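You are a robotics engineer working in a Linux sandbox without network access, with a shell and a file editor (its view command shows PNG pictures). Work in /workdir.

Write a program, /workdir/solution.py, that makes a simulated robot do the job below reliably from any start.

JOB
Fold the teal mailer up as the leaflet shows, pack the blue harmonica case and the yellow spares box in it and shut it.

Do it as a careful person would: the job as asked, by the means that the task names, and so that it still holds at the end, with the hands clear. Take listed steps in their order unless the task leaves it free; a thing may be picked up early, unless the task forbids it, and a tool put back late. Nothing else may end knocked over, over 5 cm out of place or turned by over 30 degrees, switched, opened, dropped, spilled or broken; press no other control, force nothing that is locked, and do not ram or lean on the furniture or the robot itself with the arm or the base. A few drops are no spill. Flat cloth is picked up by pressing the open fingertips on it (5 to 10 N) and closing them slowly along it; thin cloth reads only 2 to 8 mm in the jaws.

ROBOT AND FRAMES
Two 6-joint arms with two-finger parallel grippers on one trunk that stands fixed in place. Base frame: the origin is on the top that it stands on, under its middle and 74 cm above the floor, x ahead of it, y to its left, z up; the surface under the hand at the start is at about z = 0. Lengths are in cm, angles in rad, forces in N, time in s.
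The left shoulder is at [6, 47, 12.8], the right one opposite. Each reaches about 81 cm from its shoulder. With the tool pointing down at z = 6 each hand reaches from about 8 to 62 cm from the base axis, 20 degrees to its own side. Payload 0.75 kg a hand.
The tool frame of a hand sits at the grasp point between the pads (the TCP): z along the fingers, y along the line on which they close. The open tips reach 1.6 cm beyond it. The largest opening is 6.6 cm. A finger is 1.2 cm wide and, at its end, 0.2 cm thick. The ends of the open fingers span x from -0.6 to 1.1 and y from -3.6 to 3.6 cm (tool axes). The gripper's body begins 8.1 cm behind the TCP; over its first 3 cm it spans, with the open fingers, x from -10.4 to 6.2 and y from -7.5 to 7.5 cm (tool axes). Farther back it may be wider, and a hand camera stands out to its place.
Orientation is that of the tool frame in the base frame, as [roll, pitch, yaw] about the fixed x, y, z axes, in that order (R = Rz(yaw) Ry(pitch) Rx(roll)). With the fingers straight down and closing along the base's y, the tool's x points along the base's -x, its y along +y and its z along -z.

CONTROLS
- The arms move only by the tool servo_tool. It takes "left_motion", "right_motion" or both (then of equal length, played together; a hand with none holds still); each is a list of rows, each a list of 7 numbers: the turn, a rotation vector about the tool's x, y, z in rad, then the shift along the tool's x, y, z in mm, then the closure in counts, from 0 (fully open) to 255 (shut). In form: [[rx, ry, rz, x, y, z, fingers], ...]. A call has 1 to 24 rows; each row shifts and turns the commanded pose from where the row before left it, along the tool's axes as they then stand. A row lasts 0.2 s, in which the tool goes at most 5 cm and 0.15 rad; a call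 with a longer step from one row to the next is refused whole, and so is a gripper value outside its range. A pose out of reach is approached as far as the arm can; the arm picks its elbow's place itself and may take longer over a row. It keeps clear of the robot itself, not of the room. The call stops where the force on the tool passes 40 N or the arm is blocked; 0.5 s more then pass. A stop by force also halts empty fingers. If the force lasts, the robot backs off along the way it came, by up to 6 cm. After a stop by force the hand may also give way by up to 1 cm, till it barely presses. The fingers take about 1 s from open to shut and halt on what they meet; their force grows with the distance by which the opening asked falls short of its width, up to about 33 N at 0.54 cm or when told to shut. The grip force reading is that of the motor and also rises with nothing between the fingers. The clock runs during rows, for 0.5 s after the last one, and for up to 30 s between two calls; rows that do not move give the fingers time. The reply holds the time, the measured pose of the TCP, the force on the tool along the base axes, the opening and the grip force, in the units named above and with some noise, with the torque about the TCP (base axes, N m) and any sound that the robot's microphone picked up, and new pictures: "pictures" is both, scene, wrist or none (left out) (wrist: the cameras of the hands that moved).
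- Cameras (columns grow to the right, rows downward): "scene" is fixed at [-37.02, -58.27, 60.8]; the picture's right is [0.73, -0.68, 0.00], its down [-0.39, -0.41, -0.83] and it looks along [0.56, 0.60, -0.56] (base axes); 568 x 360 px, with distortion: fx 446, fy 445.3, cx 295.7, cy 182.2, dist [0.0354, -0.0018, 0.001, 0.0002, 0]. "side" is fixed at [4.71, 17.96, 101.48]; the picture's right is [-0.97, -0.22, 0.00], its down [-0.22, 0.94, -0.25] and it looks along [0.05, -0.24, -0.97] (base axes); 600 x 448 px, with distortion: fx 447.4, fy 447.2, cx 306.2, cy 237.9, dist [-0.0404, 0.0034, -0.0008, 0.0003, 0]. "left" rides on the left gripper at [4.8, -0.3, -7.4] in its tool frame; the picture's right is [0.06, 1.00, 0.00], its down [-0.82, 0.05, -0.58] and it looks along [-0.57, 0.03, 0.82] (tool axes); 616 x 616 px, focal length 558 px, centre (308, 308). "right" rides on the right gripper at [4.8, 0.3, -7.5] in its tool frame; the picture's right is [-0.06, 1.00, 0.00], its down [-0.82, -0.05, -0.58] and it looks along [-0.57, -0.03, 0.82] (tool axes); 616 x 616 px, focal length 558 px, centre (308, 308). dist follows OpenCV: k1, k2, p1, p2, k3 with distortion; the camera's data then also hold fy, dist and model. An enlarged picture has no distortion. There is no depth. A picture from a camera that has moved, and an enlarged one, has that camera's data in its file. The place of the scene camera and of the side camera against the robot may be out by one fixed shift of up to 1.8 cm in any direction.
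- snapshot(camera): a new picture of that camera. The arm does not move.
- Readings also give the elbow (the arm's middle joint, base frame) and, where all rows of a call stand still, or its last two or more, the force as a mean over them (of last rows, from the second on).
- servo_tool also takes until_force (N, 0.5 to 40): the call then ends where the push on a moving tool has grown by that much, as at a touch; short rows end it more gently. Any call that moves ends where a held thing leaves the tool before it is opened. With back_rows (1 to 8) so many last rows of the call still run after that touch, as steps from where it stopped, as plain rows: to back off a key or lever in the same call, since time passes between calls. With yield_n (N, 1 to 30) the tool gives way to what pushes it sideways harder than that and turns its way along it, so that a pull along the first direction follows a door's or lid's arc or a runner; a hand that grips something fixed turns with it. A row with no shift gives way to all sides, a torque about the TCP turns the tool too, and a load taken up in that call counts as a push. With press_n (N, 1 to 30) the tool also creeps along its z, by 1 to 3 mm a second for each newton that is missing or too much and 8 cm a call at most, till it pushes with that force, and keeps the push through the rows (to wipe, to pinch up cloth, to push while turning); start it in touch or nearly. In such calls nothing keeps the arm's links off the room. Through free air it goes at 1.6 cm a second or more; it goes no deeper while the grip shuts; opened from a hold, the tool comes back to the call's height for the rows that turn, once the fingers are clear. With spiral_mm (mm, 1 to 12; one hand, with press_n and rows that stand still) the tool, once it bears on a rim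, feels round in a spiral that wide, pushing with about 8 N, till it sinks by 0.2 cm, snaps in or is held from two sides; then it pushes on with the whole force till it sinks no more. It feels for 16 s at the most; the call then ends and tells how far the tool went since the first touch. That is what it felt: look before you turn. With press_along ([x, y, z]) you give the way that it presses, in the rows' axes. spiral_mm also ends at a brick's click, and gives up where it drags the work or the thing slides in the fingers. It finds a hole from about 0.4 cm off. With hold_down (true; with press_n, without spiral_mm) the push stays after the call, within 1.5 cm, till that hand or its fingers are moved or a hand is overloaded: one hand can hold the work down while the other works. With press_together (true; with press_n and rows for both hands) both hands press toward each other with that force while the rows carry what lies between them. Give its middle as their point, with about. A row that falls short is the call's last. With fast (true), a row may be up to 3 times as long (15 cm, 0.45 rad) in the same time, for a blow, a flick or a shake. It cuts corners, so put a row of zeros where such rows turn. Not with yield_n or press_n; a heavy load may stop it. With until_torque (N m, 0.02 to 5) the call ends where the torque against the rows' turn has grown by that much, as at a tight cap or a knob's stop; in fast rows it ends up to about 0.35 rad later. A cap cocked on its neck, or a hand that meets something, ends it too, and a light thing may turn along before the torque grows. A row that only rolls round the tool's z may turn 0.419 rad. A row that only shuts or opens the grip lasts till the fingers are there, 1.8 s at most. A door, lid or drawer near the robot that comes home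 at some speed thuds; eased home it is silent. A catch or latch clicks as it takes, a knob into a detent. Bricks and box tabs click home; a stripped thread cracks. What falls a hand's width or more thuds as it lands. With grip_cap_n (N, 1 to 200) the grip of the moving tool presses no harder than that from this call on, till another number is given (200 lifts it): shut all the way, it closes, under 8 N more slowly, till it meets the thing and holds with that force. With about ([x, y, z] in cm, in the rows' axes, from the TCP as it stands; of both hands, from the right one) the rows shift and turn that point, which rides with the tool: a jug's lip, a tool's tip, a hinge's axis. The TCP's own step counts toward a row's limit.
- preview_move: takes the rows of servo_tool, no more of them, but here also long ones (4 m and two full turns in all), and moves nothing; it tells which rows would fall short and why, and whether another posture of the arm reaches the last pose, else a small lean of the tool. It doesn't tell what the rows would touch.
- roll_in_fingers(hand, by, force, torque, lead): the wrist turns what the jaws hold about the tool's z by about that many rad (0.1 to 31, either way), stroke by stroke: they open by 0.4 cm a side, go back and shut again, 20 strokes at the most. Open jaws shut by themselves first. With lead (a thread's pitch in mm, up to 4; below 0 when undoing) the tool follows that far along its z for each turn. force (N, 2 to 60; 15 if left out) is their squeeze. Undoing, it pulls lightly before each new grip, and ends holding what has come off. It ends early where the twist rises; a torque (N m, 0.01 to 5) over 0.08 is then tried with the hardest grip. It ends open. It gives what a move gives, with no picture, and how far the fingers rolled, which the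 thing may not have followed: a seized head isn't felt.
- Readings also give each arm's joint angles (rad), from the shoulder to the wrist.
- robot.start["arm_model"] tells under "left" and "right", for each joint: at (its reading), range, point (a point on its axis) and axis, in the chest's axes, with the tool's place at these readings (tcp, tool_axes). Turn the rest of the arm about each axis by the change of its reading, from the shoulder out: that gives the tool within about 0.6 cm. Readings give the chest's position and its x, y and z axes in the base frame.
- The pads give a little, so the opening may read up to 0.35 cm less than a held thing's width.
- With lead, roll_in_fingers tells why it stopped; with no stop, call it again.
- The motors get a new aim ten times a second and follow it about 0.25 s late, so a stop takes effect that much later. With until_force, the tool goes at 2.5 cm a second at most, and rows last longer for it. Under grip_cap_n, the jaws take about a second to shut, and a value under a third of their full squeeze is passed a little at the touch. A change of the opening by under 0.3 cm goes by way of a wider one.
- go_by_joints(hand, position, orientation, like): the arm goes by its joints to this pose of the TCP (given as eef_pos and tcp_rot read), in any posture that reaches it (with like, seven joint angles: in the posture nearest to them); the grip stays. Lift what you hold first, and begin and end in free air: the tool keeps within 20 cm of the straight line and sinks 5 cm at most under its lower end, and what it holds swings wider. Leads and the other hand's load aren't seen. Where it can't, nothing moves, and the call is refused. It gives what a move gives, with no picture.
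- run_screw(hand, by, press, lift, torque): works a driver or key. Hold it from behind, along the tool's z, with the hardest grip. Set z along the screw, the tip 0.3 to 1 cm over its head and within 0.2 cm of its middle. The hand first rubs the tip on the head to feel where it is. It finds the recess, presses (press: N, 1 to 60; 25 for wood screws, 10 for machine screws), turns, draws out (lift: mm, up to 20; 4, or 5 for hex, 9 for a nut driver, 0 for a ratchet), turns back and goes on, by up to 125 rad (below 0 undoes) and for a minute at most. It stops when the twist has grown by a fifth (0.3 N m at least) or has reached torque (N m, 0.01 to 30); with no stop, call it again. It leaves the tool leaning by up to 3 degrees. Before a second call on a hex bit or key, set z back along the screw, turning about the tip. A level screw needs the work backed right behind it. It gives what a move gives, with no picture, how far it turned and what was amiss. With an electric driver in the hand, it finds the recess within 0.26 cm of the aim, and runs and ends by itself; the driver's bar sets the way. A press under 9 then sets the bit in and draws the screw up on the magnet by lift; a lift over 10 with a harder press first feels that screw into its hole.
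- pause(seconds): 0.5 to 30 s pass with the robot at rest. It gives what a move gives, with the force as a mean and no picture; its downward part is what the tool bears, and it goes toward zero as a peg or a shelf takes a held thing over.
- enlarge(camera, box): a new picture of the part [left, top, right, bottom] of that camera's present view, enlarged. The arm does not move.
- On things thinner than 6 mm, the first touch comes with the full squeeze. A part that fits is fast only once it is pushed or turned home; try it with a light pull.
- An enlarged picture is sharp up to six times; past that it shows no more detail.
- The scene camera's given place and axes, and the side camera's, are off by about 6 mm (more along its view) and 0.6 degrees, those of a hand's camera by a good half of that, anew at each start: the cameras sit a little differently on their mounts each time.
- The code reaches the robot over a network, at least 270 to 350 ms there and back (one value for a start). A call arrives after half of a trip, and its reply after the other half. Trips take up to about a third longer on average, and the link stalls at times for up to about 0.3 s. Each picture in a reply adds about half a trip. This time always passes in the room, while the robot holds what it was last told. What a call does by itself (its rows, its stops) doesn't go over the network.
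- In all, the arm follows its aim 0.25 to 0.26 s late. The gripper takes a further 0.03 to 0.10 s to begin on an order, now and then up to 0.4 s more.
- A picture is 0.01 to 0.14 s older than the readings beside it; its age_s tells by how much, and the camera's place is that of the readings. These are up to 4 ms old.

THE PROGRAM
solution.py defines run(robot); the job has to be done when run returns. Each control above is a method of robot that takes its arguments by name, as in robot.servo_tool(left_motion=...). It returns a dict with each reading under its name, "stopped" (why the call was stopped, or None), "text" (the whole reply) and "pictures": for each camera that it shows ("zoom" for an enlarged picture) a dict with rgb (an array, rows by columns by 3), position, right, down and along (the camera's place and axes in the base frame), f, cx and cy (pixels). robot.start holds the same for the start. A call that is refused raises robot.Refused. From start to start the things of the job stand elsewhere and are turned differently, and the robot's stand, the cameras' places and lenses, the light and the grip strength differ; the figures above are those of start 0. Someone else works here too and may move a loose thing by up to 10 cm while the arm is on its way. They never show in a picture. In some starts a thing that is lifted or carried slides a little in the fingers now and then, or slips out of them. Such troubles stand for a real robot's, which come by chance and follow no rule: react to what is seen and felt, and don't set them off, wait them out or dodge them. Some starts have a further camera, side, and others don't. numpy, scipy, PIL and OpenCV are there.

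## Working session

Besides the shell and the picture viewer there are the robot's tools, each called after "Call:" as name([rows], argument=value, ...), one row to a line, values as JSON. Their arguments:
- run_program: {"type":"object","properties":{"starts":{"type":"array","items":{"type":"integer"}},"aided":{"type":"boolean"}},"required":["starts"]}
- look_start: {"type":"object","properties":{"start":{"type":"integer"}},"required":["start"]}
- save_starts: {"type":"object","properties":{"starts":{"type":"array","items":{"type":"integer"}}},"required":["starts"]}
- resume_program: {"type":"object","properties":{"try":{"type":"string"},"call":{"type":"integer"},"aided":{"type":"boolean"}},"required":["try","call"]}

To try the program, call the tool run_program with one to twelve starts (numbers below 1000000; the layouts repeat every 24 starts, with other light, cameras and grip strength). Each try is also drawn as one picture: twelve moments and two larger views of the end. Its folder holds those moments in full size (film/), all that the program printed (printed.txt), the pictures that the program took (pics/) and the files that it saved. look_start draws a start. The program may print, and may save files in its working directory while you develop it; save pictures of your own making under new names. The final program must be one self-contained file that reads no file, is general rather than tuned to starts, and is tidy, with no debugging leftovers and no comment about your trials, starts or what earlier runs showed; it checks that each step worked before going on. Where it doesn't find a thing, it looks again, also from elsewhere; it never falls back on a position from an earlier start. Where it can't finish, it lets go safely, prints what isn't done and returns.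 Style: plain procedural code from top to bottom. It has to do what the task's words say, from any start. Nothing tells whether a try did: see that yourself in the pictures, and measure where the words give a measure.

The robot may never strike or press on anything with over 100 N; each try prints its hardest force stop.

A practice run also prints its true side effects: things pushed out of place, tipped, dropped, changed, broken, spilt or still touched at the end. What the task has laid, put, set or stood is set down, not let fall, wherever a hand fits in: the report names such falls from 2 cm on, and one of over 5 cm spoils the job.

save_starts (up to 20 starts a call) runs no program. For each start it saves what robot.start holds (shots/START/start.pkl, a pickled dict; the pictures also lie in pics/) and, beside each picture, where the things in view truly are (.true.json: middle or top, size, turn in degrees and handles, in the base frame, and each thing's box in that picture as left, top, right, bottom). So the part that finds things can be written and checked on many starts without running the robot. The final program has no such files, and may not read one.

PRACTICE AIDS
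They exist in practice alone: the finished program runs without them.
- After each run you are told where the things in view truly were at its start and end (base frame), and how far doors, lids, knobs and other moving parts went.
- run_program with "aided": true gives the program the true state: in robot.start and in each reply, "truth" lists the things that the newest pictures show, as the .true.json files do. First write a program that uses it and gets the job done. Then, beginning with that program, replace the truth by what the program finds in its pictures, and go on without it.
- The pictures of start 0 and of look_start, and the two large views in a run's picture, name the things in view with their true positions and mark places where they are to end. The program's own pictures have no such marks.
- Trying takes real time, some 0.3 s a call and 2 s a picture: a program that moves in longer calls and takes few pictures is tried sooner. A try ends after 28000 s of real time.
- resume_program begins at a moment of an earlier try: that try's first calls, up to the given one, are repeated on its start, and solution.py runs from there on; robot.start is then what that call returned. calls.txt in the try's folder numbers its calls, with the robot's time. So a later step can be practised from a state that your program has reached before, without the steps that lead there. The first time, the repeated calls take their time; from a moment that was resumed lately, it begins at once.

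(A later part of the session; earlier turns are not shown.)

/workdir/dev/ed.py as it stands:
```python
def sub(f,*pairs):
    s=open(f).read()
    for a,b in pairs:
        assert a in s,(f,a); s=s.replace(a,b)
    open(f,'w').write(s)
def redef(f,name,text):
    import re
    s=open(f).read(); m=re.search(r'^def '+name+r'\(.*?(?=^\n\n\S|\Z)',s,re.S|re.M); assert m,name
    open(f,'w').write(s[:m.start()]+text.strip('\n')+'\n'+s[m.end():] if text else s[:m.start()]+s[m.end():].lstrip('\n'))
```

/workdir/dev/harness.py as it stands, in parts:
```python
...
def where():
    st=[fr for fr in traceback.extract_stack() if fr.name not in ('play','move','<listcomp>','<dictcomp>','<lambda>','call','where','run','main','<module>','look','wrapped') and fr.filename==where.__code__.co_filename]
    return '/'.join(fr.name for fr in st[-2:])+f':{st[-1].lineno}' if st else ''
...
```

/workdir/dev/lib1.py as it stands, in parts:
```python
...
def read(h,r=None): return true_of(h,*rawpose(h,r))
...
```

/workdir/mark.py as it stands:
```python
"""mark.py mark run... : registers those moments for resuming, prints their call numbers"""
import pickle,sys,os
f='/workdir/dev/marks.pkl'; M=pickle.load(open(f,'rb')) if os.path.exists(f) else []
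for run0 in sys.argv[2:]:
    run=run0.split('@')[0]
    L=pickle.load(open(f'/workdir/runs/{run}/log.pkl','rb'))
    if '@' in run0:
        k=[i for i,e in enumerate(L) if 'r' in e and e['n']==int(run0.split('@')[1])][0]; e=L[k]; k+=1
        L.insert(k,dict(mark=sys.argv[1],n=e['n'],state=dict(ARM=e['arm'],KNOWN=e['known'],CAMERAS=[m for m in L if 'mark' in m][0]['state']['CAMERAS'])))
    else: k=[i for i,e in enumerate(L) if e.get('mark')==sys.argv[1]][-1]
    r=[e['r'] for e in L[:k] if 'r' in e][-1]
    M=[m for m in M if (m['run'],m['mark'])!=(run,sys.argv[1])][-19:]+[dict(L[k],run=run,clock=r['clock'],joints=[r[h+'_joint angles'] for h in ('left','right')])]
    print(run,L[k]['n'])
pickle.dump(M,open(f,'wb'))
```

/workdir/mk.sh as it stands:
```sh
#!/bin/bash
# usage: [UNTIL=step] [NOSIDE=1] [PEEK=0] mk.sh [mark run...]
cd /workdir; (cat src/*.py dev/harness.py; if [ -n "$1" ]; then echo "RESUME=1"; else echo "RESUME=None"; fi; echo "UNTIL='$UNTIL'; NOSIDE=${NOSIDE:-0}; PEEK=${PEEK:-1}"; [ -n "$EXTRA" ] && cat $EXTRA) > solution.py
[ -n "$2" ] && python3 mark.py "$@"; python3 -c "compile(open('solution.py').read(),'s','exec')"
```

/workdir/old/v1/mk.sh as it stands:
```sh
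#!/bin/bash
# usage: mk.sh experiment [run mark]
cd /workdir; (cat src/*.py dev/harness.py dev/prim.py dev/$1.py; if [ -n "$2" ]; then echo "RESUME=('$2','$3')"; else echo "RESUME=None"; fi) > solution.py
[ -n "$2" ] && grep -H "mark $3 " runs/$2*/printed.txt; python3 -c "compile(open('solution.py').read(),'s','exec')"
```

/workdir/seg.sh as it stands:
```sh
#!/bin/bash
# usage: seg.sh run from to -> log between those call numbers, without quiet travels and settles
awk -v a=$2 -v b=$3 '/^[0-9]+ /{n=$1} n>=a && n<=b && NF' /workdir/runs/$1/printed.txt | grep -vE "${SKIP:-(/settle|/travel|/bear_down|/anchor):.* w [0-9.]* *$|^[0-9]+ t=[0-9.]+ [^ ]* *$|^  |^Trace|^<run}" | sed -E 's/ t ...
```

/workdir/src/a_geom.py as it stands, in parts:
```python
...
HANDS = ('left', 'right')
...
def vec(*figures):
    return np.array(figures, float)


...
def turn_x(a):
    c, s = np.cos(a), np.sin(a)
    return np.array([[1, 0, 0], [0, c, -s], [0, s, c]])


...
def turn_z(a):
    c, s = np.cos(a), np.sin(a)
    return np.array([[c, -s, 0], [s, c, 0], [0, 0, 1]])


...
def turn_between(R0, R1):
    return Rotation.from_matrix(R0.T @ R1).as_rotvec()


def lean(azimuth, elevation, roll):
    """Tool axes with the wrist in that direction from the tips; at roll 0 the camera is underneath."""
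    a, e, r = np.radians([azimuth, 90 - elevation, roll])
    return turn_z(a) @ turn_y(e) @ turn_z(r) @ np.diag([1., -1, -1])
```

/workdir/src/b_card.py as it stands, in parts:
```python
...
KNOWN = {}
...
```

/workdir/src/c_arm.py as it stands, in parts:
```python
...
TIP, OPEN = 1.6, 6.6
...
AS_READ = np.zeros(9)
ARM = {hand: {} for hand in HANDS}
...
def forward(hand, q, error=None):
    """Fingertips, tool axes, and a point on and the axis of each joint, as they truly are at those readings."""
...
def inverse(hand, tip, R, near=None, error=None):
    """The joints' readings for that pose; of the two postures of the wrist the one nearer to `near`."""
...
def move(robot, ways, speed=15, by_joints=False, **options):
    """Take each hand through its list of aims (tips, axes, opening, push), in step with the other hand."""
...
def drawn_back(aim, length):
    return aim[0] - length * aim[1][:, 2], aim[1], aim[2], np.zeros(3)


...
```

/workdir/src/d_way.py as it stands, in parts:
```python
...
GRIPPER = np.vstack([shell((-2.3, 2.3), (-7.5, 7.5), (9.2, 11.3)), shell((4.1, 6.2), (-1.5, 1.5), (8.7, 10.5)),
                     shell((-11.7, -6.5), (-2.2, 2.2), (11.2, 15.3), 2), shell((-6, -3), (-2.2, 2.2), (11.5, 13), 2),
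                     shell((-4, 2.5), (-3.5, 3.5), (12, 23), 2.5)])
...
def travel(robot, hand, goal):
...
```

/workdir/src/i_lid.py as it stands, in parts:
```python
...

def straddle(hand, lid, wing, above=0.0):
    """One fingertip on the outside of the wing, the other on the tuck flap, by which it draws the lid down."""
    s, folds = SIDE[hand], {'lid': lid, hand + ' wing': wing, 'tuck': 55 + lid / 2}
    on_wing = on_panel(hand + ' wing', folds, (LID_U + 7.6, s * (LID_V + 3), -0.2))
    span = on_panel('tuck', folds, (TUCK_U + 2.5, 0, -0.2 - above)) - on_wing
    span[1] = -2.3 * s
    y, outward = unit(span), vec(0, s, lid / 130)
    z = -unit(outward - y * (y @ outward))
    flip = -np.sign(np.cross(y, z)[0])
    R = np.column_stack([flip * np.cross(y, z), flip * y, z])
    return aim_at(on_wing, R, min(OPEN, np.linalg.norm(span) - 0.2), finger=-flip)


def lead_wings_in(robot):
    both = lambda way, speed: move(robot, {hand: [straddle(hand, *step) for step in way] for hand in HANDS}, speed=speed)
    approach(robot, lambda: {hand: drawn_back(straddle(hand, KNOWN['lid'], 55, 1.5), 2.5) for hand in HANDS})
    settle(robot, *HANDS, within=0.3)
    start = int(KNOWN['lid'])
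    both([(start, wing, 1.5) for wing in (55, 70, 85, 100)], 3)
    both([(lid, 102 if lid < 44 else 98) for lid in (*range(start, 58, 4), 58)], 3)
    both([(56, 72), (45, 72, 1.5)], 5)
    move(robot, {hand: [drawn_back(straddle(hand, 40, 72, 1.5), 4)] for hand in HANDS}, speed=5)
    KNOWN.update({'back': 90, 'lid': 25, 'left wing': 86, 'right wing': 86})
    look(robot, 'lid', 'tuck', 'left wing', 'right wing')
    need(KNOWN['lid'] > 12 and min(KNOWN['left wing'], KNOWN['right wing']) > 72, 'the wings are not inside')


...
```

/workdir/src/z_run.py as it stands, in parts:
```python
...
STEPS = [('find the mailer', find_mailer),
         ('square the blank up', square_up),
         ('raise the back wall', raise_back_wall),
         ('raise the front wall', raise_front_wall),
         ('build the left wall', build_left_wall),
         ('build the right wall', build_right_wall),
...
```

```bash
cd /workdir; W=600 ./seg.sh 055_start33 0 999;  for d in runs/051*; do echo $d; grep -E "lead_wings_in:135[135]" $d/printed.txt | tail -3 | sed -E 's/^[0-9]+ t=.*>>/   >>/' | tr '\n' ' ' | cut -c1-260; echo; done
```

```text
resumed 051_start33 build_left_wall
250 build_right_wall:1527 | l -1.2 10.1 1.1 e 1 0 -2 F 7 -16 1 w 0.83 >> tilt:3.0 0.8 
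{'back': 84.0, 'front': 88.5, 'left wing': 1.2, 'left outer': 89.7, 'left top': 84.4, 'left inner': 95.9, 'right back ear': 82.4, 'right front ear': 84.0, 'right wing': 0.1, 'right outer': 0.0, 'right top': -0.2, 'right inner': 0.4, 'place': array([26.2, -2.6,  6. ]), 'tilt': (3, 0.8), 'yellow spares box': array([   6. ,   28.7,    1.3, -109. ,    0. ]), 'blue harmonica case': array([  12.8,   26.3,    1.8, -109. ,    0. ])}
252 pry:839 | r -3.1 -23.0 1.7 e -1 0 1 F 0 2 8 w 6.60 
253 pry:841 | r -3.0 -22.5 0.6 e -0 -3 -1 F -9 -12 8 w 6.60 >> RO:-4 
254 pry:842 | r -3.0 -23.0 0.5 e -0 -2 -0 F 7 3 -3 w 4.72 >> place:26.2 -2.4 6.0 
255 pry:846 | r -3.0 -20.5 6.3 e 0 -1 2 F -2 -1 -8 w 2.58 >> RO:9 RT:25 RI:18 tilt:1.0 0.2 
256 pry:847 | r -3.0 -20.2 6.9 e 0 -1 1 F 2 1 -10 w 6.58 >> RT:16 RI:10 tilt:3.0 0.7 
257 pick_up_flap:854 | r -3.1 -24.4 2.7 e -1 -1 -0 F -1 2 6 w 6.58 >> RO:-0 RT:9 RI:6 
258 pick_up_flap:857 | r -3.1 -20.2 4.9 e -1 -0 -0 F 1 -2 7 w 3.50 >> RO:5 RT:14 
259 pick_up_flap:858 | r -3.1 -21.0 4.1 e -1 3 0 F -1 8 6 w 0.89 >> RI:13 
260 build_right_wall:1530 | l -1.4 9.9 1.1 e -1 -2 -2 F -5 10 5 w 0.83 >> RT:20 RI:17 place:26.2 -2.8 6.0 tilt:1.0 0.3 
261 lift_side:1012 | r -3.0 -13.5 12.2 e 0 -1 -2 F -6 -9 -3 w 0.22 >> RO:67 RT:11 RI:6 
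262 lift_side:1015 | r -3.1 -19.4 13.9 e -1 -1 -0 F 2 3 -9 w 2.51 >> RO:32 
SEE15 lift_side:1017 [25.8 -2.8 6.0] d -0.0 -0.1 0.3 err -0.3 0.0 0.0 fit 236 308 RO=32/32 RT=14/10
=== mark build_right_wall at call 266
runs/051_start26
   >> L:45 T:103     >> T:59  SEE302 lead_wings_in:1355 [25.0 -3.2 0.8] d 0.6 0.1 1.0 err -0.0 -0.0 -0.2 fit 172 298 L=23/nan T=59/59 LW=85/84 RW=84/84 

runs/051_start31
   >> L:39 T:102     >> T:58 LW:82 RW:81  SEE330 lead_wings_in:1355 [24.7 -3.0 -0.4] d 0.6 0.2 0.1 err 0.7 0.6 0.6 fit 226 374 L=19/nan T=47/58 LW=88/82 RW=77/81 

runs/051_start33

runs/051_start34
   >> L:42 T:101     >> T:58 LW:82 RW:81  SEE307 lead_wings_in:1355 [24.5 -2.7 -0.4] d 0.3 0.1 -0.6 err -0.4 -0.4 -0.4 fit 203 366 L=20/nan T=57/58 LW=87/82 RW=82/81 

runs/051_start35
   >> L:42 T:102     >> T:58 LW:80 RW:80  SEE317 lead_wings_in:1355 [24.2 -3.4 1.0] d 0.1 -0.0 0.9 err -0.3 0.0 -0.0 fit 214 340 L=16/nan T=61/58 LW=81/80 RW=81/80 

runs/051_start39

runs/051_start40
   >> L:42 T:101 place:24.2 -2.9 0.0 yello:27.7 -2.7 1.2 90.0 0.0     >> T:58 LW:82 RW:82  SEE338 lead_wings_in:1355 [24.5 -3.0 -0.4] d 0.6 0.2 -0.7 err 0.2 -0.1 -0.4 fit 252 402 L=21/nan T=55/58 LW=86/82 RW=82/82 

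runs/051_start42
   >> L:37 T:103     >> T:58 LW:72 RW:74  SEE391 lead_wings_in:1355 [24.4 -2.9 0.4] d 0.3 -0.1 0.3 err -0.0 0.1 0.4 fit 214 309 L=15/nan T=59/58 LW=74/72 RW=77/74 

runs/051_start44

runs/051_start49
   >> T:105 RW:97     >> T:60 LW:82 RW:81  SEE344 lead_wings_in:1355 [24.1 -2.8 -2.2] d 0.1 -0.0 0.3 err -0.8 -0.3 -0.2 fit 222 368 L=17/nan T=63/60 LW=83/82 RW=82/81 

runs/051_start56
   >> L:43 T:100 LW:99 place:24.9 -2.3 -1.0 blue :23.5 -2.3 1.7 -90.0 0.0     >> T:57  SEE341 lead_wings_in:1355 [25.1 -2.2 0.3] d 0.6 0.2 0.8 err 0.1 0.2 0.3 fit 234 374 L=22/nan T=56/57 LW=88/84 RW=85/84 

runs/051_start67
```

```bash
cd /workdir && for s in 26 31 49 56; do d=runs/051_start$s; echo $d; grep -E "shut_lid:13(80|86)" $d/printed.txt | sed -E 's/^[0-9]+ t=[0-9.]* shut_lid:1380//; s/ (yello|blue ):[-0-9. ]*//g' | cut -c1-160; done; python3 - <<'E'
exec(open('dev/ed.py').read())
sub('src/i_lid.py',("""def straddle(hand, lid, wing, above=0.0):""","def straddle(hand, lid, wing, tuck=55, above=1.5):"),
("'tuck': 55 + lid / 2}","'tuck': tuck}"),
("straddle(hand, KNOWN['lid'], 55, 1.5), 2.5)","straddle(hand, KNOWN['lid'], 55), 2.5)"),
("""    both([(start, wing, 1.5) for wing in (55, 70, 85, 100)], 3)
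    both([(lid, 102 if lid < 44 else 98) for lid in (*range(start, 58, 4), 58)], 3)
    both([(56, 72), (45, 72, 1.5)], 5)
    move(robot, {hand: [drawn_back(straddle(hand, 40, 72, 1.5), 4)] for hand in HANDS}, speed=5)
""","""    both([(start, wing) for wing in (55, 70, 85, 100)], 3)
    both([(start, 102, 55, 0), (start, 102, 85, 0)], 3)
    both([(lid, 102, 88, 0) for lid in range(start, 30, 4)], 3)
    both([(lid, 102 if lid < 44 else 98, 88, 0) for lid in range(30, 59, 4)], 3)
    robot.pause(seconds=2)
    both([(56, 72, 83, 0), (45, 72, 75)], 5)
    move(robot, {hand: [drawn_back(straddle(hand, 40, 72, 75), 4)] for hand in HANDS}, speed=5)
"""))
E
./mk.sh crease_lid_flaps 051_start42;  n=$(grep '=== mark build_right' runs/051_start67/printed.txt | awk '{print $NF}'); ./seg.sh 051_start67 $((n+38)) $((n+75)) | cut -c1-260
```

```text
runs/051_start26
 | l -2.8 -0.0 14.7 e 1 -0 -1 F 6 -19 4 w 5.97 >> L:41 T:75 
 | l -2.9 -0.3 9.9 e -3 -3 5 F -2 -2 8 w 5.03 >> L:60 T:111
 | l -5.8 0.0 6.7 e 2 0 0 F 2 -4 16 w 6.04 >> L:91 T:88
 | l -4.9 -0.1 6.8 e 4 -1 -0 F 5 -15 11 w 4.63 >> F:89
SEE320 shut_lid:1386 [25.1 -3.3 1.2] d 0.1 -0.0 0.6 err -0.1 -0.1 0.2 fit 346 508 L=97/91 T=89/nan LW=86/89 RW=86/nan
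runs/051_start31
 | l -1.9 -0.1 16.2 e 10 -1 15 F 9 -14 11 w 5.99 >> T:94 LT:84 LI:96 tilt:4.0 0.6blue :22.7 -3.5 2.0 -91.0 4.0 
 | l -2.8 -0.5 9.9 e -2 -5 5 F -2 -2 10 w 5.08 >> L:56 T:116 LW:89 RW:89 RT:89 RI:90 place:23.7 -3.6 -1.0 tilt:0.0 0.2blue :22.6 -3.5 1.7 -91.0 0.0 
 | l -5.6 -0.1 6.5 e 4 -1 -1 F 2 -3 14 w 6.10 >> L:91 T:88 place:23.3 -3.5 0.0blue :22.3 -3.4 1.7 -90.0 0.0 
 | l -5.0 -0.3 6.7 e 3 -3 -1 F 4 -9 9 w 4.62 >> F:89 place:24.0 -3.6 0.0blue :23.0 -3.5 1.7 -90.0 0.0 
SEE347 shut_lid:1386 [24.7 -2.9 0.6] d 0.1 0.1 0.8 err 0.7 0.6 0.6 fit 434 614 L=107/92 T=89/nan LW=86/89 RW=126/nan
runs/051_start49
 | l -2.1 0.0 16.2 e 8 0 14 F 10 -15 12 w 6.07 >> L:23 T:92 RT:90 tilt:4.0 0.6blue :23.5 -2.6 2.0 88.0 4.0 
 | l -2.7 -0.2 9.9 e -2 -2 5 F -1 4 -0 w 5.04 >> L:59 T:114 LW:89 RW:89 RI:90 tilt:0.0 0.2blue :23.6 -2.6 1.7 88.0 0.0 stopped in row 12 (left hand): the held t
 | l -5.8 0.2 6.7 e 3 2 0 F 2 -5 19 w 6.07 >> L:91 T:88 place:24.5 -2.4 -1.0
 | l -4.9 0.1 6.9 e 4 1 0 F 6 -15 11 w 4.63 >> F:89 place:24.8 -2.5 -2.0
SEE364 shut_lid:1386 [24.1 -2.7 -2.1] d 0.1 0.1 -0.1 err -0.7 -0.2 -0.1 fit 391 564 L=96/92 T=100/nan LW=85/89 RW=103/nan
runs/051_start56
 | l -2.7 -0.1 14.9 e 2 -1 1 F 6 -19 4 w 5.95 >> L:41 T:71 
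 | l -2.8 -0.3 9.8 e -2 -3 4 F -3 -3 10 w 5.02 >> L:59 T:113 
 | l -5.6 0.1 6.6 e 5 1 -1 F 2 4 14 w 6.03 >> L:91 T:88 place:24.5 -2.3 1.0
 | l -4.8 0.0 6.8 e 5 0 -1 F 5 -13 12 w 4.55 >> F:89 place:24.8 -2.3 1.0
SEE359 shut_lid:1386 [25.0 -2.2 0.8] d -0.0 0.2 0.0 err 0.2 0.1 -0.2 fit 442 687 L=86/92 T=130/nan LW=85/89 RW=103/nan
051_start42 519
334 travel:468 | l -21.2 35.4 7.3 e 7 -6 7 F -0 -2 8 w 6.61 left hand out of reach, approached as far as the arm can: row 2 (row 2: the arm would meet the robot's body; short by 0.4 cm and 0.052 rad)
SEE245 pick_goods:1201 blue h [8.7 33.4 185.4] area 132 err 0.3 -0.1 0 z 1.8 tilt 0.0 inbox -16.3 36.5 1.8
340 pick_goods:1207 | l -21.4 35.5 6.9 e 3 -5 53 F -5 -10 0 w 5.99 left hand out of reach, approached as far as the arm can: row 1 (row 1: the arm would meet the robot's body; short by 0.5 cm and 0.03
342 pick_goods:1209 | l -21.6 35.5 6.0 e 1 -5 44 F -6 -12 -0 w 1.35 left hand out of reach, approached as far as the arm can: row 1 (row 1: the arm would meet the robot's body; short by 0.8 cm and 0.0
344 pick_goods:1216 | l -21.6 31.6 6.0 e -1 1 -1 F 3 10 -0 w 0.00 
345 pick_goods:1217 | l -21.5 31.7 11.0 e 0 3 -1 F 1 -0 -10 w 5.53 
SEE254 search_goods:1177 blue h [8.5 33.5 4.6] area 140 err 0.1 0.0 -0 z 1.8 tilt 0.0 inbox -16.3 36.5 1.8
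353 travel:468 | l -20.9 35.5 7.4 e 11 -6 7 F 0 -2 6 w 6.61 left hand out of reach, approached as far as the arm can: row 2 (row 2: the arm would meet the robot's body; short by 0.8 cm and 0.105 rad)
355 anchor:231 REFUSED it found no way there; nothing moved
356 travel:468 | l -20.9 35.6 7.3 e 10 -5 7 F -2 -8 -2 w 6.61 left hand out of reach, approached as far as the arm can: row 1 (row 1: the arm would meet the robot's body; short by 0.9 cm and 0.105 rad
357 anchor:231 REFUSED it found no way there; nothing moved
SEE259 pick_goods:1201 blue h [8.9 33.4 186.2] area 130 err 0.5 -0.1 1 z 1.8 tilt 0.0 inbox -16.3 36.5 1.8
362 anchor:231 REFUSED it found no way there; nothing moved
363 pick_goods:1207 | l -20.9 35.6 7.3 e 6 -3 56 F -2 -4 -1 w 5.99 left hand out of reach, approached as far as the arm can: row 1 (row 1: the arm would meet the robot's body; short by 1.2 cm and 0.08
365 pick_goods:1209 | l -21.0 35.8 6.8 e 4 -2 51 F -4 -9 -0 w 0.00 left hand out of reach, approached as far as the arm can: row 1 (row 1: the arm would meet the robot's body; short by 1.0 cm and 0.07
367 pick_goods:1216 | l -21.1 31.9 6.7 e -0 2 -2 F 3 11 -2 w 0.00 
```

Call:
resume_program(try="051_start42", call=519, aided=true)

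```text
start 42: the program ran to its end; ended at 1041 s after 43 calls; force stops 1, the hardest at 54 N; side effects: none; picture: runs/056_start42/film.png
truly, at the start (base frame, cm): teal mailer middle [11.7, -17.0, 0.2], turned -68.0 degrees; blue harmonica case middle [16.6, 15.4, 1.8], turned 172.0 degrees; teal mailer inside top [12.1, -16.8, 0.3], turned -68.0 degrees; yellow spares box middle [17.6, 22.6, 1.3], turned 172.0 degrees; teal mailer right lid wing middle [33.2, -21.1, 0.2], turned to 0.0 degrees (shut 90.0, open 0.0); teal mailer right back ear middle [24.9, -25.1, 0.2], turned to 0.0 degrees (shut 90.0, open 0.0); teal mailer left lid wing middle [24.3, 1.0, 0.2], turned to 0.0 degrees (shut 90.0, open 0.0); teal mailer lid middle [28.8, -10.1, 0.2], turned to -0.0 degrees (shut 90.0, open 0.0); teal mailer tuck flap middle [37.0, -6.8, 0.2], turned to -0.0 degrees (shut 90.0, open 0.0); mailer leaflet middle [55.6, -9.7, 13.3], turned -94.0 degrees; red patch lead middle [41.2, 24.2, 0.3]; teal mailer back wall middle [20.4, -13.5, 0.2], turned to -0.0 degrees (shut 90.0, open 0.0); goods tray middle [17.1, 19.0, 0.6], turned 82.0 degrees; teal mailer right outer wall middle [17.0, -29.9, 0.2], turned to -0.0 degrees (shut 90.0, open 0.0); red plug middle [50.9, 21.9, 0.6], turned -90.0 degrees; teal mailer right wall top middle [18.4, -33.6, 0.2], turned to 0.0 degrees (shut 90.0, open 0.0)
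truly, at the end (base frame, cm): teal mailer middle [24.4, -2.8, 0.2], turned -90.0 degrees; blue harmonica case middle [23.4, -2.9, 1.7], turned 90.0 degrees; teal mailer inside top [24.8, -2.8, 0.3], turned -90.0 degrees; yellow spares box middle [27.9, -2.3, 1.2], turned 91.0 degrees; teal mailer left wall top middle [24.4, 7.2, 7.5], turned to 83.8 degrees (shut 90.0, open 0.0); teal mailer left outer wall middle [24.4, 7.5, 3.8], turned to 89.6 degrees (shut 90.0, open 0.0); teal mailer left lid wing middle [25.0, 6.4, 4.5], turned to 89.2 degrees (shut 90.0, open 0.0); teal mailer left back ear middle [27.6, 7.2, 3.8], turned to 89.5 degrees (shut 90.0, open 0.0); teal mailer left inner wall middle [24.4, 6.8, 3.9], turned to 95.6 degrees (shut 90.0, open 0.0); teal mailer left front ear middle [21.2, 7.2, 3.7], turned to 89.5 degrees (shut 90.0, open 0.0); goods tray middle [17.1, 19.0, 0.6], turned 82.0 degrees; trackball ball middle [43.3, -46.5, 3.1], turned 104.0 degrees; red patch lead middle [41.2, 24.2, 0.3]; teal mailer lid middle [24.9, -2.8, 7.2], turned to 95.0 degrees (shut 90.0, open 0.0); small white dish middle [43.3, -46.5, 1.0], turned -76.0 degrees; teal mailer back wall middle [30.2, -2.8, 3.8], turned to 87.4 degrees (shut 90.0, open 0.0)
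truly, parts that move: teal mailer right lid wing turns from 90 (shut) to 0 (open) degrees: 0 at the start, -0.8 to 105.6 on the way, 89.2 at the end; teal mailer right back ear turns from 90 (shut) to 0 (open) degrees: 0 at the start, -30.8 to 144.1 on the way, 89.5 at the end; teal mailer left lid wing turns from 90 (shut) to 0 (open) degrees: 0 at the start, -8.8 to 106.2 on the way, 89.2 at the end; teal mailer lid turns from 90 (shut) to 0 (open) degrees: -0 at the start, -1.3 to 95 on the way, 95 at the end; teal mailer tuck flap turns from 90 (shut) to 0 (open) degrees: -0 at the start, -0 to 107.6 on the way, 84.3 at the end; teal mailer back wall turns from 90 (shut) to 0 (open) degrees: -0 at the start, -0 to 149.1 on the way, 87.4 at the end; teal mailer right outer wall turns from 90 (shut) to 0 (open) degrees: -0 at the start, -0.8 to 90.3 on the way, 89.6 at the end; teal mailer right wall top turns from 90 (shut) to 0 (open) degrees: 0 at the start, -2.6 to 90.4 on the way, 82.6 at the end
```

```bash
cd /workdir; W=250 ./seg.sh 056_start42 0 999 | sed -E 's/ (yello|blue ):[-0-9. ]*//g'
```

```text
resumed 051_start42 crease_lid_flaps
SEE4 approach:718 [24.1 -2.8 0.6] d 0.3 -0.0 0.1 err -0.1 0.1 0.6 fit 230 367
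527 approach:720 | l 6.1 12.2 19.0 e 0 -1 0 F 15 -8 -2 w 6.53 | r 6.1 -12.2 19.0 e -0 1 -0 F 13 5 -3 w 6.48 
528 lead_wings_in:1358 | l 5.5 7.8 18.0 e -0 1 -2 F -10 12 2 w 6.53 | r 5.6 -7.8 18.0 e 1 -1 -2 F -10 -11 1 w 6.51 >> LW:99 RW:97 
529 lead_wings_in:1359 | l 4.7 7.6 17.2 e -0 0 1 F -1 4 -7 w 4.29 | r 4.8 -7.7 17.3 e 0 -1 2 F 1 -4 -7 w 4.32 >> T:80 LW:104 
530 lead_wings_in:1360 | l 0.5 7.7 15.5 e 1 0 3 F 10 -10 1 w 4.13 | r 0.6 -7.7 15.6 e 2 -1 5 F 10 6 1 w 4.21 >> L:24 RW:102 
531 lead_wings_in:1361 | l -2.7 7.9 11.1 e -0 1 0 F 1 -1 4 w 4.13 | r -2.7 -7.8 11.3 e -0 0 2 F 0 -3 4 w 4.24 >> L:55 T:86 place:24.6 -2.9 0.0blue :23.6 -3.0 1.7 90.0 0.0 
533 lead_wings_in:1363 | l -2.0 9.2 13.9 e -0 1 -1 F -1 -2 4 w 5.94 | r -1.9 -9.2 14.0 e 0 -0 -0 F -6 -2 3 w 5.91 >> L:40 T:58 LW:88 RW:88 
534 lead_wings_in:1364 | l -1.5 12.9 16.4 e -0 0 1 F 9 -12 -2 w 5.94 | r -1.5 -12.9 16.5 e 0 -0 2 F 9 10 -4 w 5.91 
SEE13 lead_wings_in:1366 [25.0 -2.9 0.3] d 0.9 -0.1 -0.3 err 0.2 0.1 0.3 fit 186 315 L=35/nan T=59/56 LW=86/88 RW=91/88
=== mark lead_wings_in at call 538
SEE18 approach:718 [24.9 -2.9 0.4] d -0.0 0.0 0.1 err 0.1 0.1 0.4 fit 173 275 L=35/38
546 approach:720 | l 1.3 -0.1 21.0 e 0 -1 -4 F 2 0 -2 w 5.94 | r 8.4 0.2 5.5 e -1 2 -5 F -15 -12 2 w 0.00 
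550 shut_lid:1385 | r 6.5 0.1 5.8 e 2 1 -2 F 18 13 -5 w 0.00 
551 shut_lid:1391 | l -3.0 -0.1 14.8 e -1 -1 0 F 7 -20 5 w 5.94 >> L:47 T:65 
552 shut_lid:1391 | l -2.9 -0.3 9.8 e -4 -3 4 F -3 -4 10 w 5.05 >> L:64 T:108 
553 shut_lid:1391 | l -5.9 0.1 6.5 e 2 1 -2 F 1 -2 14 w 6.05 >> L:94 T:85 
554 shut_lid:1391 | l -5.1 0.1 6.7 e 3 1 -1 F 4 -11 13 w 4.54 >> F:89 
555 shut_lid:1392 | l -6.8 2.3 12.1 e -0 0 -1 F 4 -16 -1 w 4.48 
556 shut_lid:1393 | r 8.0 -0.0 5.8 e -0 -0 -2 F -14 -12 1 w 0.00 
SEE32 shut_lid:1397 [24.6 -2.7 -0.1] d -0.3 0.1 -0.5 err 0.2 0.1 -0.1 fit 359 554 L=96/95 T=113/nan LW=86/89 RW=89/nan
=== mark shut_lid at call 562
```

```bash
cd /workdir && cat > /tmp/extra.py <<'E'
def probe(robot):
    DEV['quiet']=1
    KNOWN['place']=vec(9,-18,0)
    travel(robot,'left',(vec(14,20,16),lean(90,90,0),OPEN,np.zeros(3)))
    rng=np.random.default_rng(0); out=[]
    while len(out)<420:
        x,y,h,tilt,cant=rng.uniform((0,28,-30,-25,0),(14,35,210,30,25))
        R=turn_x(np.radians(cant))@turn_z(np.radians(h))@lean(0,90-tilt,0); tip=vec(x,y,1.5)
        q=inverse('left',tip,R)
        if q[4]<0.2 or abs(q[5])>2.9: continue
        rows=[]; t0,R0=ARM['left']['sent']
        for t1,R1 in ((vec(12,20,12),R),(vec(x,24,3),R),(tip,R)):
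            rows.append([float(v) for v in (*turn_between(R0,R1),*(10*R0.T@(t1-TIP*R1[:,2]-t0+TIP*R0[:,2])),0)]); t0,R0=t1,R1
        try: text=robot.r.preview_move(left_motion=rows)['text']
        except robot.Refused as e: text='REF '+str(e)
        out.append(((x,y,h,tilt,cant),q,text))
    pickle.dump(out,open('probe.pkl','wb'))
STEPS[0]=('x',probe)
E
PEEK=0 UNTIL=probe EXTRA=/tmp/extra.py ./mk.sh
```

```text
(no output)
```

Call:
run_program(starts=[19], aided=true)

```text
start 19: the program ran to its end; ended at 152 s after 422 calls; force stops 0; side effects: none; picture: runs/057_start19/film.png
truly, at the start (base frame, cm): teal mailer middle [11.0, -16.4, 0.2], turned -84.0 degrees; blue harmonica case middle [8.4, 33.5, 1.8], turned 5.0 degrees; teal mailer inside top [11.4, -16.4, 0.3], turned -84.0 degrees; yellow spares box middle [9.0, 26.3, 1.3], turned 5.0 degrees; teal mailer tuck flap middle [38.1, -13.7, 0.2], turned to -0.0 degrees (shut 90.0, open 0.0); teal mailer lid middle [29.3, -14.6, 0.2], turned to -0.0 degrees (shut 90.0, open 0.0); teal mailer left lid wing middle [28.1, -2.7, 0.2], turned to 0.0 degrees (shut 90.0, open 0.0); mailer leaflet middle [55.2, -18.7, 13.3], turned -89.0 degrees; teal mailer back wall middle [20.3, -15.5, 0.2], turned to -0.0 degrees (shut 90.0, open 0.0); teal mailer right lid wing middle [30.5, -26.5, 0.2], turned to 0.0 degrees (shut 90.0, open 0.0); teal mailer left back ear middle [18.9, -3.1, 0.2], turned to 0.0 degrees (shut 90.0, open 0.0); teal mailer right back ear middle [21.4, -28.0, 0.2], turned to 0.0 degrees (shut 90.0, open 0.0); red patch lead middle [41.2, 24.2, 0.3]; teal mailer left outer wall middle [9.6, -2.5, 0.2], turned to -0.0 degrees (shut 90.0, open 0.0); red t-shirt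 middle [39.7, 43.3, 4.8], its own corners (two of the hem, then the upper outer ends) [[38.9, 52.7, 0.7], [41.7, 42.3, 0.6], [26.8, 51.3, 1.6], [45.7, 50.3, 0.5]], the middle of its top edge [36.5, 32.2, 0.8], 12% lying open; teal mailer left wall top middle [9.2, 1.5, 0.2], turned to 0.0 degrees (shut 90.0, open 0.0)
truly, at the end (base frame, cm): teal mailer middle [11.0, -16.4, 0.2], turned -84.0 degrees; blue harmonica case middle [8.4, 33.5, 1.8], turned 5.0 degrees; teal mailer inside top [11.4, -16.4, 0.3], turned -84.0 degrees; yellow spares box middle [9.0, 26.3, 1.3], turned 5.0 degrees; goods tray middle [8.7, 29.9, 0.6], turned -85.0 degrees; teal mailer left inner wall middle [8.8, 5.4, 0.2], turned to 0.0 degrees (shut 90.0, open 0.0); teal mailer tuck flap middle [38.1, -13.7, 0.2], turned to -0.0 degrees (shut 90.0, open 0.0); teal mailer lid middle [29.3, -14.6, 0.2], turned to -0.0 degrees (shut 90.0, open 0.0); teal mailer left lid wing middle [28.1, -2.7, 0.2], turned to 0.0 degrees (shut 90.0, open 0.0); teal mailer left wall top middle [9.2, 1.5, 0.2], turned to 0.0 degrees (shut 90.0, open 0.0); mailer leaflet middle [55.2, -18.7, 13.3], turned -89.0 degrees; teal mailer back wall middle [20.3, -15.5, 0.2], turned to -0.0 degrees (shut 90.0, open 0.0); teal mailer left outer wall middle [9.6, -2.5, 0.2], turned to -0.0 degrees (shut 90.0, open 0.0); teal mailer right lid wing middle [30.5, -26.5, 0.2], turned to 0.0 degrees (shut 90.0, open 0.0); teal mailer left back ear middle [18.9, -3.1, 0.2], turned to 0.0 degrees (shut 90.0, open 0.0); teal mailer right back ear middle [21.4, -28.0, 0.2], turned to 0.0 degrees (shut 90.0, open 0.0)
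truly, parts that move: teal mailer tuck flap turns from 90 (shut) to 0 (open) degrees: -0 at the start, -0 to -0 on the way, -0 at the end; teal mailer lid turns from 90 (shut) to 0 (open) degrees: -0 at the start, -0 to -0 on the way, -0 at the end; teal mailer left lid wing turns from 90 (shut) to 0 (open) degrees: 0 at the start, 0 to 0 on the way, 0 at the end; teal mailer back wall turns from 90 (shut) to 0 (open) degrees: -0 at the start, -0 to -0 on the way, -0 at the end; teal mailer right lid wing turns from 90 (shut) to 0 (open) degrees: 0 at the start, 0 to 0 on the way, 0 at the end; teal mailer left back ear turns from 90 (shut) to 0 (open) degrees: 0 at the start, 0 to 0 on the way, 0 at the end; teal mailer right back ear turns from 90 (shut) to 0 (open) degrees: 0 at the start, 0 to 0 on the way, 0 at the end; teal mailer left outer wall turns from 90 (shut) to 0 (open) degrees: -0 at the start, -0 to -0 on the way, -0 at the end
```

```bash
cd /workdir; python3 - <<'E'
import pickle,collections,re
o=pickle.load(open('runs/057_start19/probe.pkl','rb'))
for k,v in collections.Counter(re.sub(r'-?[\d.]+','#',t)[:260] for _,_,t in o).most_common(8): print(v,k)
E
```

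```text
273 every row is in reach
83 left hand would fall short: row # (row #: the arm would meet the robot's body; short by # cm and # rad; no clear posture reaches the last pose from here; it does with the tool turned by [#, #, #] rad about the base axes)
64 left hand would fall short: row # (row #: the arm would meet the robot's body; short by # cm and # rad; no clear posture reaches the last pose from here)
```

```bash
cd /workdir && cat > /tmp/s.py <<'E'
import pickle,glob,re
exec(''.join(open(f).read() for f in sorted(glob.glob('src/*.py'))))
KNOWN['left arm']=AS_READ
o=pickle.load(open('runs/057_start19/probe.pkl','rb'))
ok=np.array(['every' in t for _,_,t in o]); X=np.array([p for p,_,_ in o]); Q=np.array([q for _,q,_ in o])
P=[]
for q in Q:
    tip,R,J,ax=forward('left',q); P.append(tip+GRIPPER@R.T-(6,47,0))
P=np.array(P); r=np.hypot(P[...,0],P[...,1]); z=P[...,2]
i=r.argmin(1); rm=r.min(1); zm=z[np.arange(len(z)),i]
for lo in np.arange(2,14,1.):
    m=(rm>=lo)&(rm<lo+1); print(lo,m.sum(),ok[m].sum())
print('odd bad',[(np.round(X[k]).tolist(),round(rm[k],1),round(zm[k],1),round(Q[k,2],2)) for k in np.flatnonzero(~ok&(rm>8))][:12])
print('odd ok',[(np.round(X[k]).tolist(),round(rm[k],1),round(zm[k],1)) for k in np.flatnonzero(ok&(rm<6.5))][:12])
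E
python3 - < /tmp/s.py
```

```text
2.0 0 0
3.0 1 0
4.0 3 0
5.0 12 0
6.0 15 1
7.0 26 2
8.0 38 2
9.0 41 17
10.0 50 30
11.0 57 50
12.0 48 42
13.0 42 42
odd bad [([5.0, 35.0, 205.0, 13.0, 16.0], np.float64(8.9), np.float64(12.5), np.float64(2.59)), ([4.0, 31.0, 183.0, 26.0, 9.0], np.float64(10.6), np.float64(11.8), np.float64(2.54)), ([2.0, 31.0, 161.0, -12.0, 1.0], np.float64(9.0), np.float64(11.1), np.float64(2.66)), ([7.0, 30.0, 162.0, 26.0, 7.0], np.float64(9.7), np.float64(9.8), np.float64(2.65)), ([5.0, 31.0, 202.0, 6.0, 6.0], np.float64(10.0), np.float64(11.7), np.float64(2.6)), ([3.0, 34.0, 24.0, -18.0, 7.0], np.float64(9.8), np.float64(11.7), np.float64(2.6)), ([8.0, 32.0, 164.0, 6.0, 7.0], np.float64(8.3), np.float64(11.4), np.float64(2.67)), ([5.0, 35.0, 46.0, -15.0, 22.0], np.float64(12.3), np.float64(12.2), np.float64(2.49)), ([8.0, 35.0, -13.0, 2.0, 19.0], np.float64(8.2), np.float64(12.8), np.float64(2.61)), ([2.0, 31.0, -15.0, 15.0, 2.0], np.float64(9.6), np.float64(11.3), np.float64(2.64)), ([3.0, 35.0, 162.0, 1.0, 20.0], np.float64(8.7), np.float64(12.7), np.float64(2.6)), ([6.0, 34.0, -9.0, 14.0, 20.0], np.float64(9.2), np.float64(12.9), np.float64(2.57))]
odd ok []
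```

```bash
cd /workdir && cat >> /tmp/s.py <<'E'
print()
from scipy.optimize import differential_evolution as de
def gap(p,P=P):
    cx,hx,hy,r0=p
    return (np.hypot(np.maximum(np.abs(P[...,0]-cx)-hx,0),np.maximum(np.abs(P[...,1])-hy,0))-r0).min(1)
loss=lambda g:np.log1p(np.exp(-3*g*np.where(ok,1,-1))).sum()
for b in ([(-6,6),(0,.001),(0,.001),(0,14)],[(-8,8),(0,14),(0,12),(0,14)]):
    r=de(lambda p:loss(gap(p)),b,seed=0,maxiter=25,popsize=8); g=gap(r.x); print(r.x.round(2),r.fun,((g>0)!=ok).sum(),np.sort(g[~ok])[-6:].round(1),np.sort(g[ok])[:6].round(1))
m=(X[:,1]>32.5)&(np.abs(X[:,0]-8)<4)&(np.abs((X[:,2]+90)%180-90)<25)
for k in np.flatnonzero(m): print(X[k].round(1),ok[k],round(g[k],1),re.findall(r'short by [\d.]+ cm and [\d.]+',o[k][2]))
E
python3 - < /tmp/s.py | tail -n +15
```

```text
[-1.34  0.    0.   10.2 ] 166.72481007969074 42 [1.9 2.  2.1 2.3 2.6 2.9] [-4.1 -2.7 -2.2 -2.1 -1.4 -0.9]
[ 3.69 11.8   8.81  0.71] 133.01422556280102 47 [1.3 1.5 1.6 2.1 2.3 3.1] [-0.7 -0.7 -0.7 -0.7 -0.7 -0.7]
[ 10.3  33.  193.7 -18.7  18.2] True -0.7 []
[  7.2  34.5 -14.1  21.3   1.7] False -0.7 ['short by 2.8 cm and 0.0']
[ 9.8 34.6  0.4 22.6  1.5] False -0.7 ['short by 3.2 cm and 0.0']
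[ 11.4  32.7 200.   25.9  18.7] True 1.7 []
[  8.4  34.7 -12.7   2.5  18.6] False -0.7 ['short by 1.9 cm and 0.0']
[  8.4  32.6 189.3 -21.4  20.9] True -0.1 []
[ 5.9 34.1 -9.2 14.  19.7] False -0.4 ['short by 1.8 cm and 0.0']
[10.4 34.   3.3 13.7 20.5] False -0.7 ['short by 0.4 cm and 0.0']
[  7.1  33.3 189.3   1.2  21.6] False 0.4 ['short by 0.7 cm and 0.0']
[  4.4  33.  186.3  -6.2   6. ] False -0.7 ['short by 2.6 cm and 0.0']
[ 11.7  33.4 183.2   9.7   8.9] False -0.7 ['short by 1.7 cm and 0.0']
[  8.8  34.3  10.8 -16.8   3. ] False -0.7 ['short by 3.4 cm and 0.0']
[ 9.3 32.6 -9.7  7.  18.4] True 0.6 []
[ 8.4 33.5 15.  -7.6  9.4] False -0.7 ['short by 1.8 cm and 0.0']
[ 10.   34.4 196.2  19.1   3.1] False -0.7 ['short by 3.0 cm and 0.0']
[10.7 34.   1.9  3.4  9.9] False -0.7 ['short by 1.5 cm and 0.0']
[ 11.5  34.3  24.3 -23.2   4.5] False -0.7 ['short by 1.9 cm and 0.0']
[  5.8  34.3 176.4   4.4   9.4] False -0.7 ['short by 3.5 cm and 0.0']
[  9.5  33.4 -10.9 -19.2  21.4] False -0.7 ['short by 1.6 cm and 0.0']
[  4.8  32.6 194.5  12.7   9.2] False -0.7 ['short by 1.6 cm and 0.0']
[  6.3  33.5 191.   24.6  20.1] False 0.6 ['short by 1.2 cm and 0.0']
[  4.5  34.4   6.8 -10.7  16.2] False -0.7 ['short by 2.8 cm and 0.0']
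[ 9.4 33.  19.4 26.   8.2] False -0.7 ['short by 2.0 cm and 0.0']
[ 11.1  34.8 -21.4  19.7   8.4] False -0.7 ['short by 1.5 cm and 0.0']
[  7.1  34.7 183.5  27.1   4.6] False -0.7 ['short by 4.2 cm and 0.0']
[ 11.7  34.  197.3  10.7   9.2] False -0.7 ['short by 1.7 cm and 0.0']
[  9.2  34.8 -14.6  16.8   5.7] False -0.7 ['short by 2.7 cm and 0.0']
[ 4.  33.6 15.  -4.1 16.5] False -0.7 ['short by 2.0 cm and 0.0']
[ 10.2  32.8 191.6  17.1   9.7] False -0.7 ['short by 1.1 cm and 0.0']
[  8.   33.5 -13.1  -7.4   9.5] False -0.7 ['short by 2.8 cm and 0.0']
[  6.8  33.9   9.5 -17.    5.9] False -0.7 ['short by 3.1 cm and 0.0']
[ 10.3  32.6 174.2  -1.3   8.5] False -0.7 ['short by 0.7 cm and 0.0']
[  7.4  34.7 163.9  15.9   7.4] False -0.7 ['short by 5.1 cm and 0.0']
[  8.9  32.6  -5.5 -10.6   2.5] False -0.7 ['short by 2.8 cm and 0.0']
[  7.6  33.  -19.2 -15.5   8. ] False -0.7 ['short by 3.4 cm and 0.0']
[ 10.1  34.3 163.7 -17.5  22.8] False 0.4 ['short by 0.4 cm and 0.0']
[ 5.7 34.4 -9.9 29.1  2.4] False -0.7 ['short by 3.3 cm and 0.0']
```

```bash
cd /workdir && cat > /tmp/s.py <<'E'
import pickle,glob,re
exec(''.join(open(f).read() for f in sorted(glob.glob('src/*.py'))))
KNOWN['left arm']=AS_READ
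o=pickle.load(open('runs/057_start19/probe.pkl','rb'))
ok=np.array(['every' in t for _,_,t in o]); X=np.array([p for p,_,_ in o]); Q=np.array([q for _,q,_ in o])
short=np.array([float((re.findall(r'short by ([\d.]+)',t) or [0])[0]) for _,_,t in o])
F=[forward('left',q) for q in Q]; T=np.array([f[0] for f in F]); R=np.array([f[1] for f in F])
def gap(p):
    x0,a,s,bx,sb,rb,c1,c2,c3,r,d1,d2,d3,r2=p
    H=T[:,None]+np.einsum('nij,kj->nki',R,np.array([(x0,a,-s),(x0,-a,-s),(bx,0,-sb)]))
    return np.minimum((np.linalg.norm(H-(c1,c2,c3),axis=2)-(r,r,r+rb)).min(1),(np.linalg.norm(H-(d1,d2,d3),axis=2)-(r2,r2,r2+rb)).min(1))
def res(p):
    g=gap(p); return np.r_[np.where(ok,np.minimum(g,0),g+0.9*short),0.02*(p-p0)]
p0=vec(0,5,10,-8,13,0,6,47,12,12,6,47,4,12)
best=min((least_squares(res,p0+np.random.randn(14)*1.5,loss='soft_l1',f_scale=0.3) for _ in range(30)),key=lambda r:r.cost)
g=gap(best.x); print(best.x.round(1),best.cost,((g>0)!=ok).sum(),np.sort(g[~ok])[-6:].round(1),np.sort(g[ok])[:6].round(1))
P=T[:,None]+np.einsum('nij,kj->nki',R,GRIPPER)
gap2=lambda p:np.linalg.norm(P-p[:3],axis=2).min(1)-p[3]
r=least_squares(lambda p:np.where(ok,np.minimum(gap2(p),0),gap2(p)+.9*short),vec(6,47,10,10)); g=gap2(r.x); print(r.x.round(1),r.cost,((g>0)!=ok).sum(),np.sort(g[~ok])[-6:].round(1),np.sort(g[ok])[:6].round(1))
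pickle.dump(best.x,open('/tmp/body.pkl','wb'))
E
python3 - < /tmp/s.py
```

```text
[ 1.   3.9  5.8 -2.   9.4  4.2  7.9 51.   8.  16.4  4.3 43.6  4.5 10.6] 5.7577221420405245 22 [-0.1 -0.1 -0.1 -0.   0.1  0.2] [-1.9 -0.8 -0.5 -0.5 -0.4 -0.3]
[ 4.4 53.7 16.6 17.3] 64.68646153580934 45 [1.5 1.6 1.7 1.7 1.8 2.9] [-3.6 -2.  -1.6 -1.4 -1.  -0.9]
```

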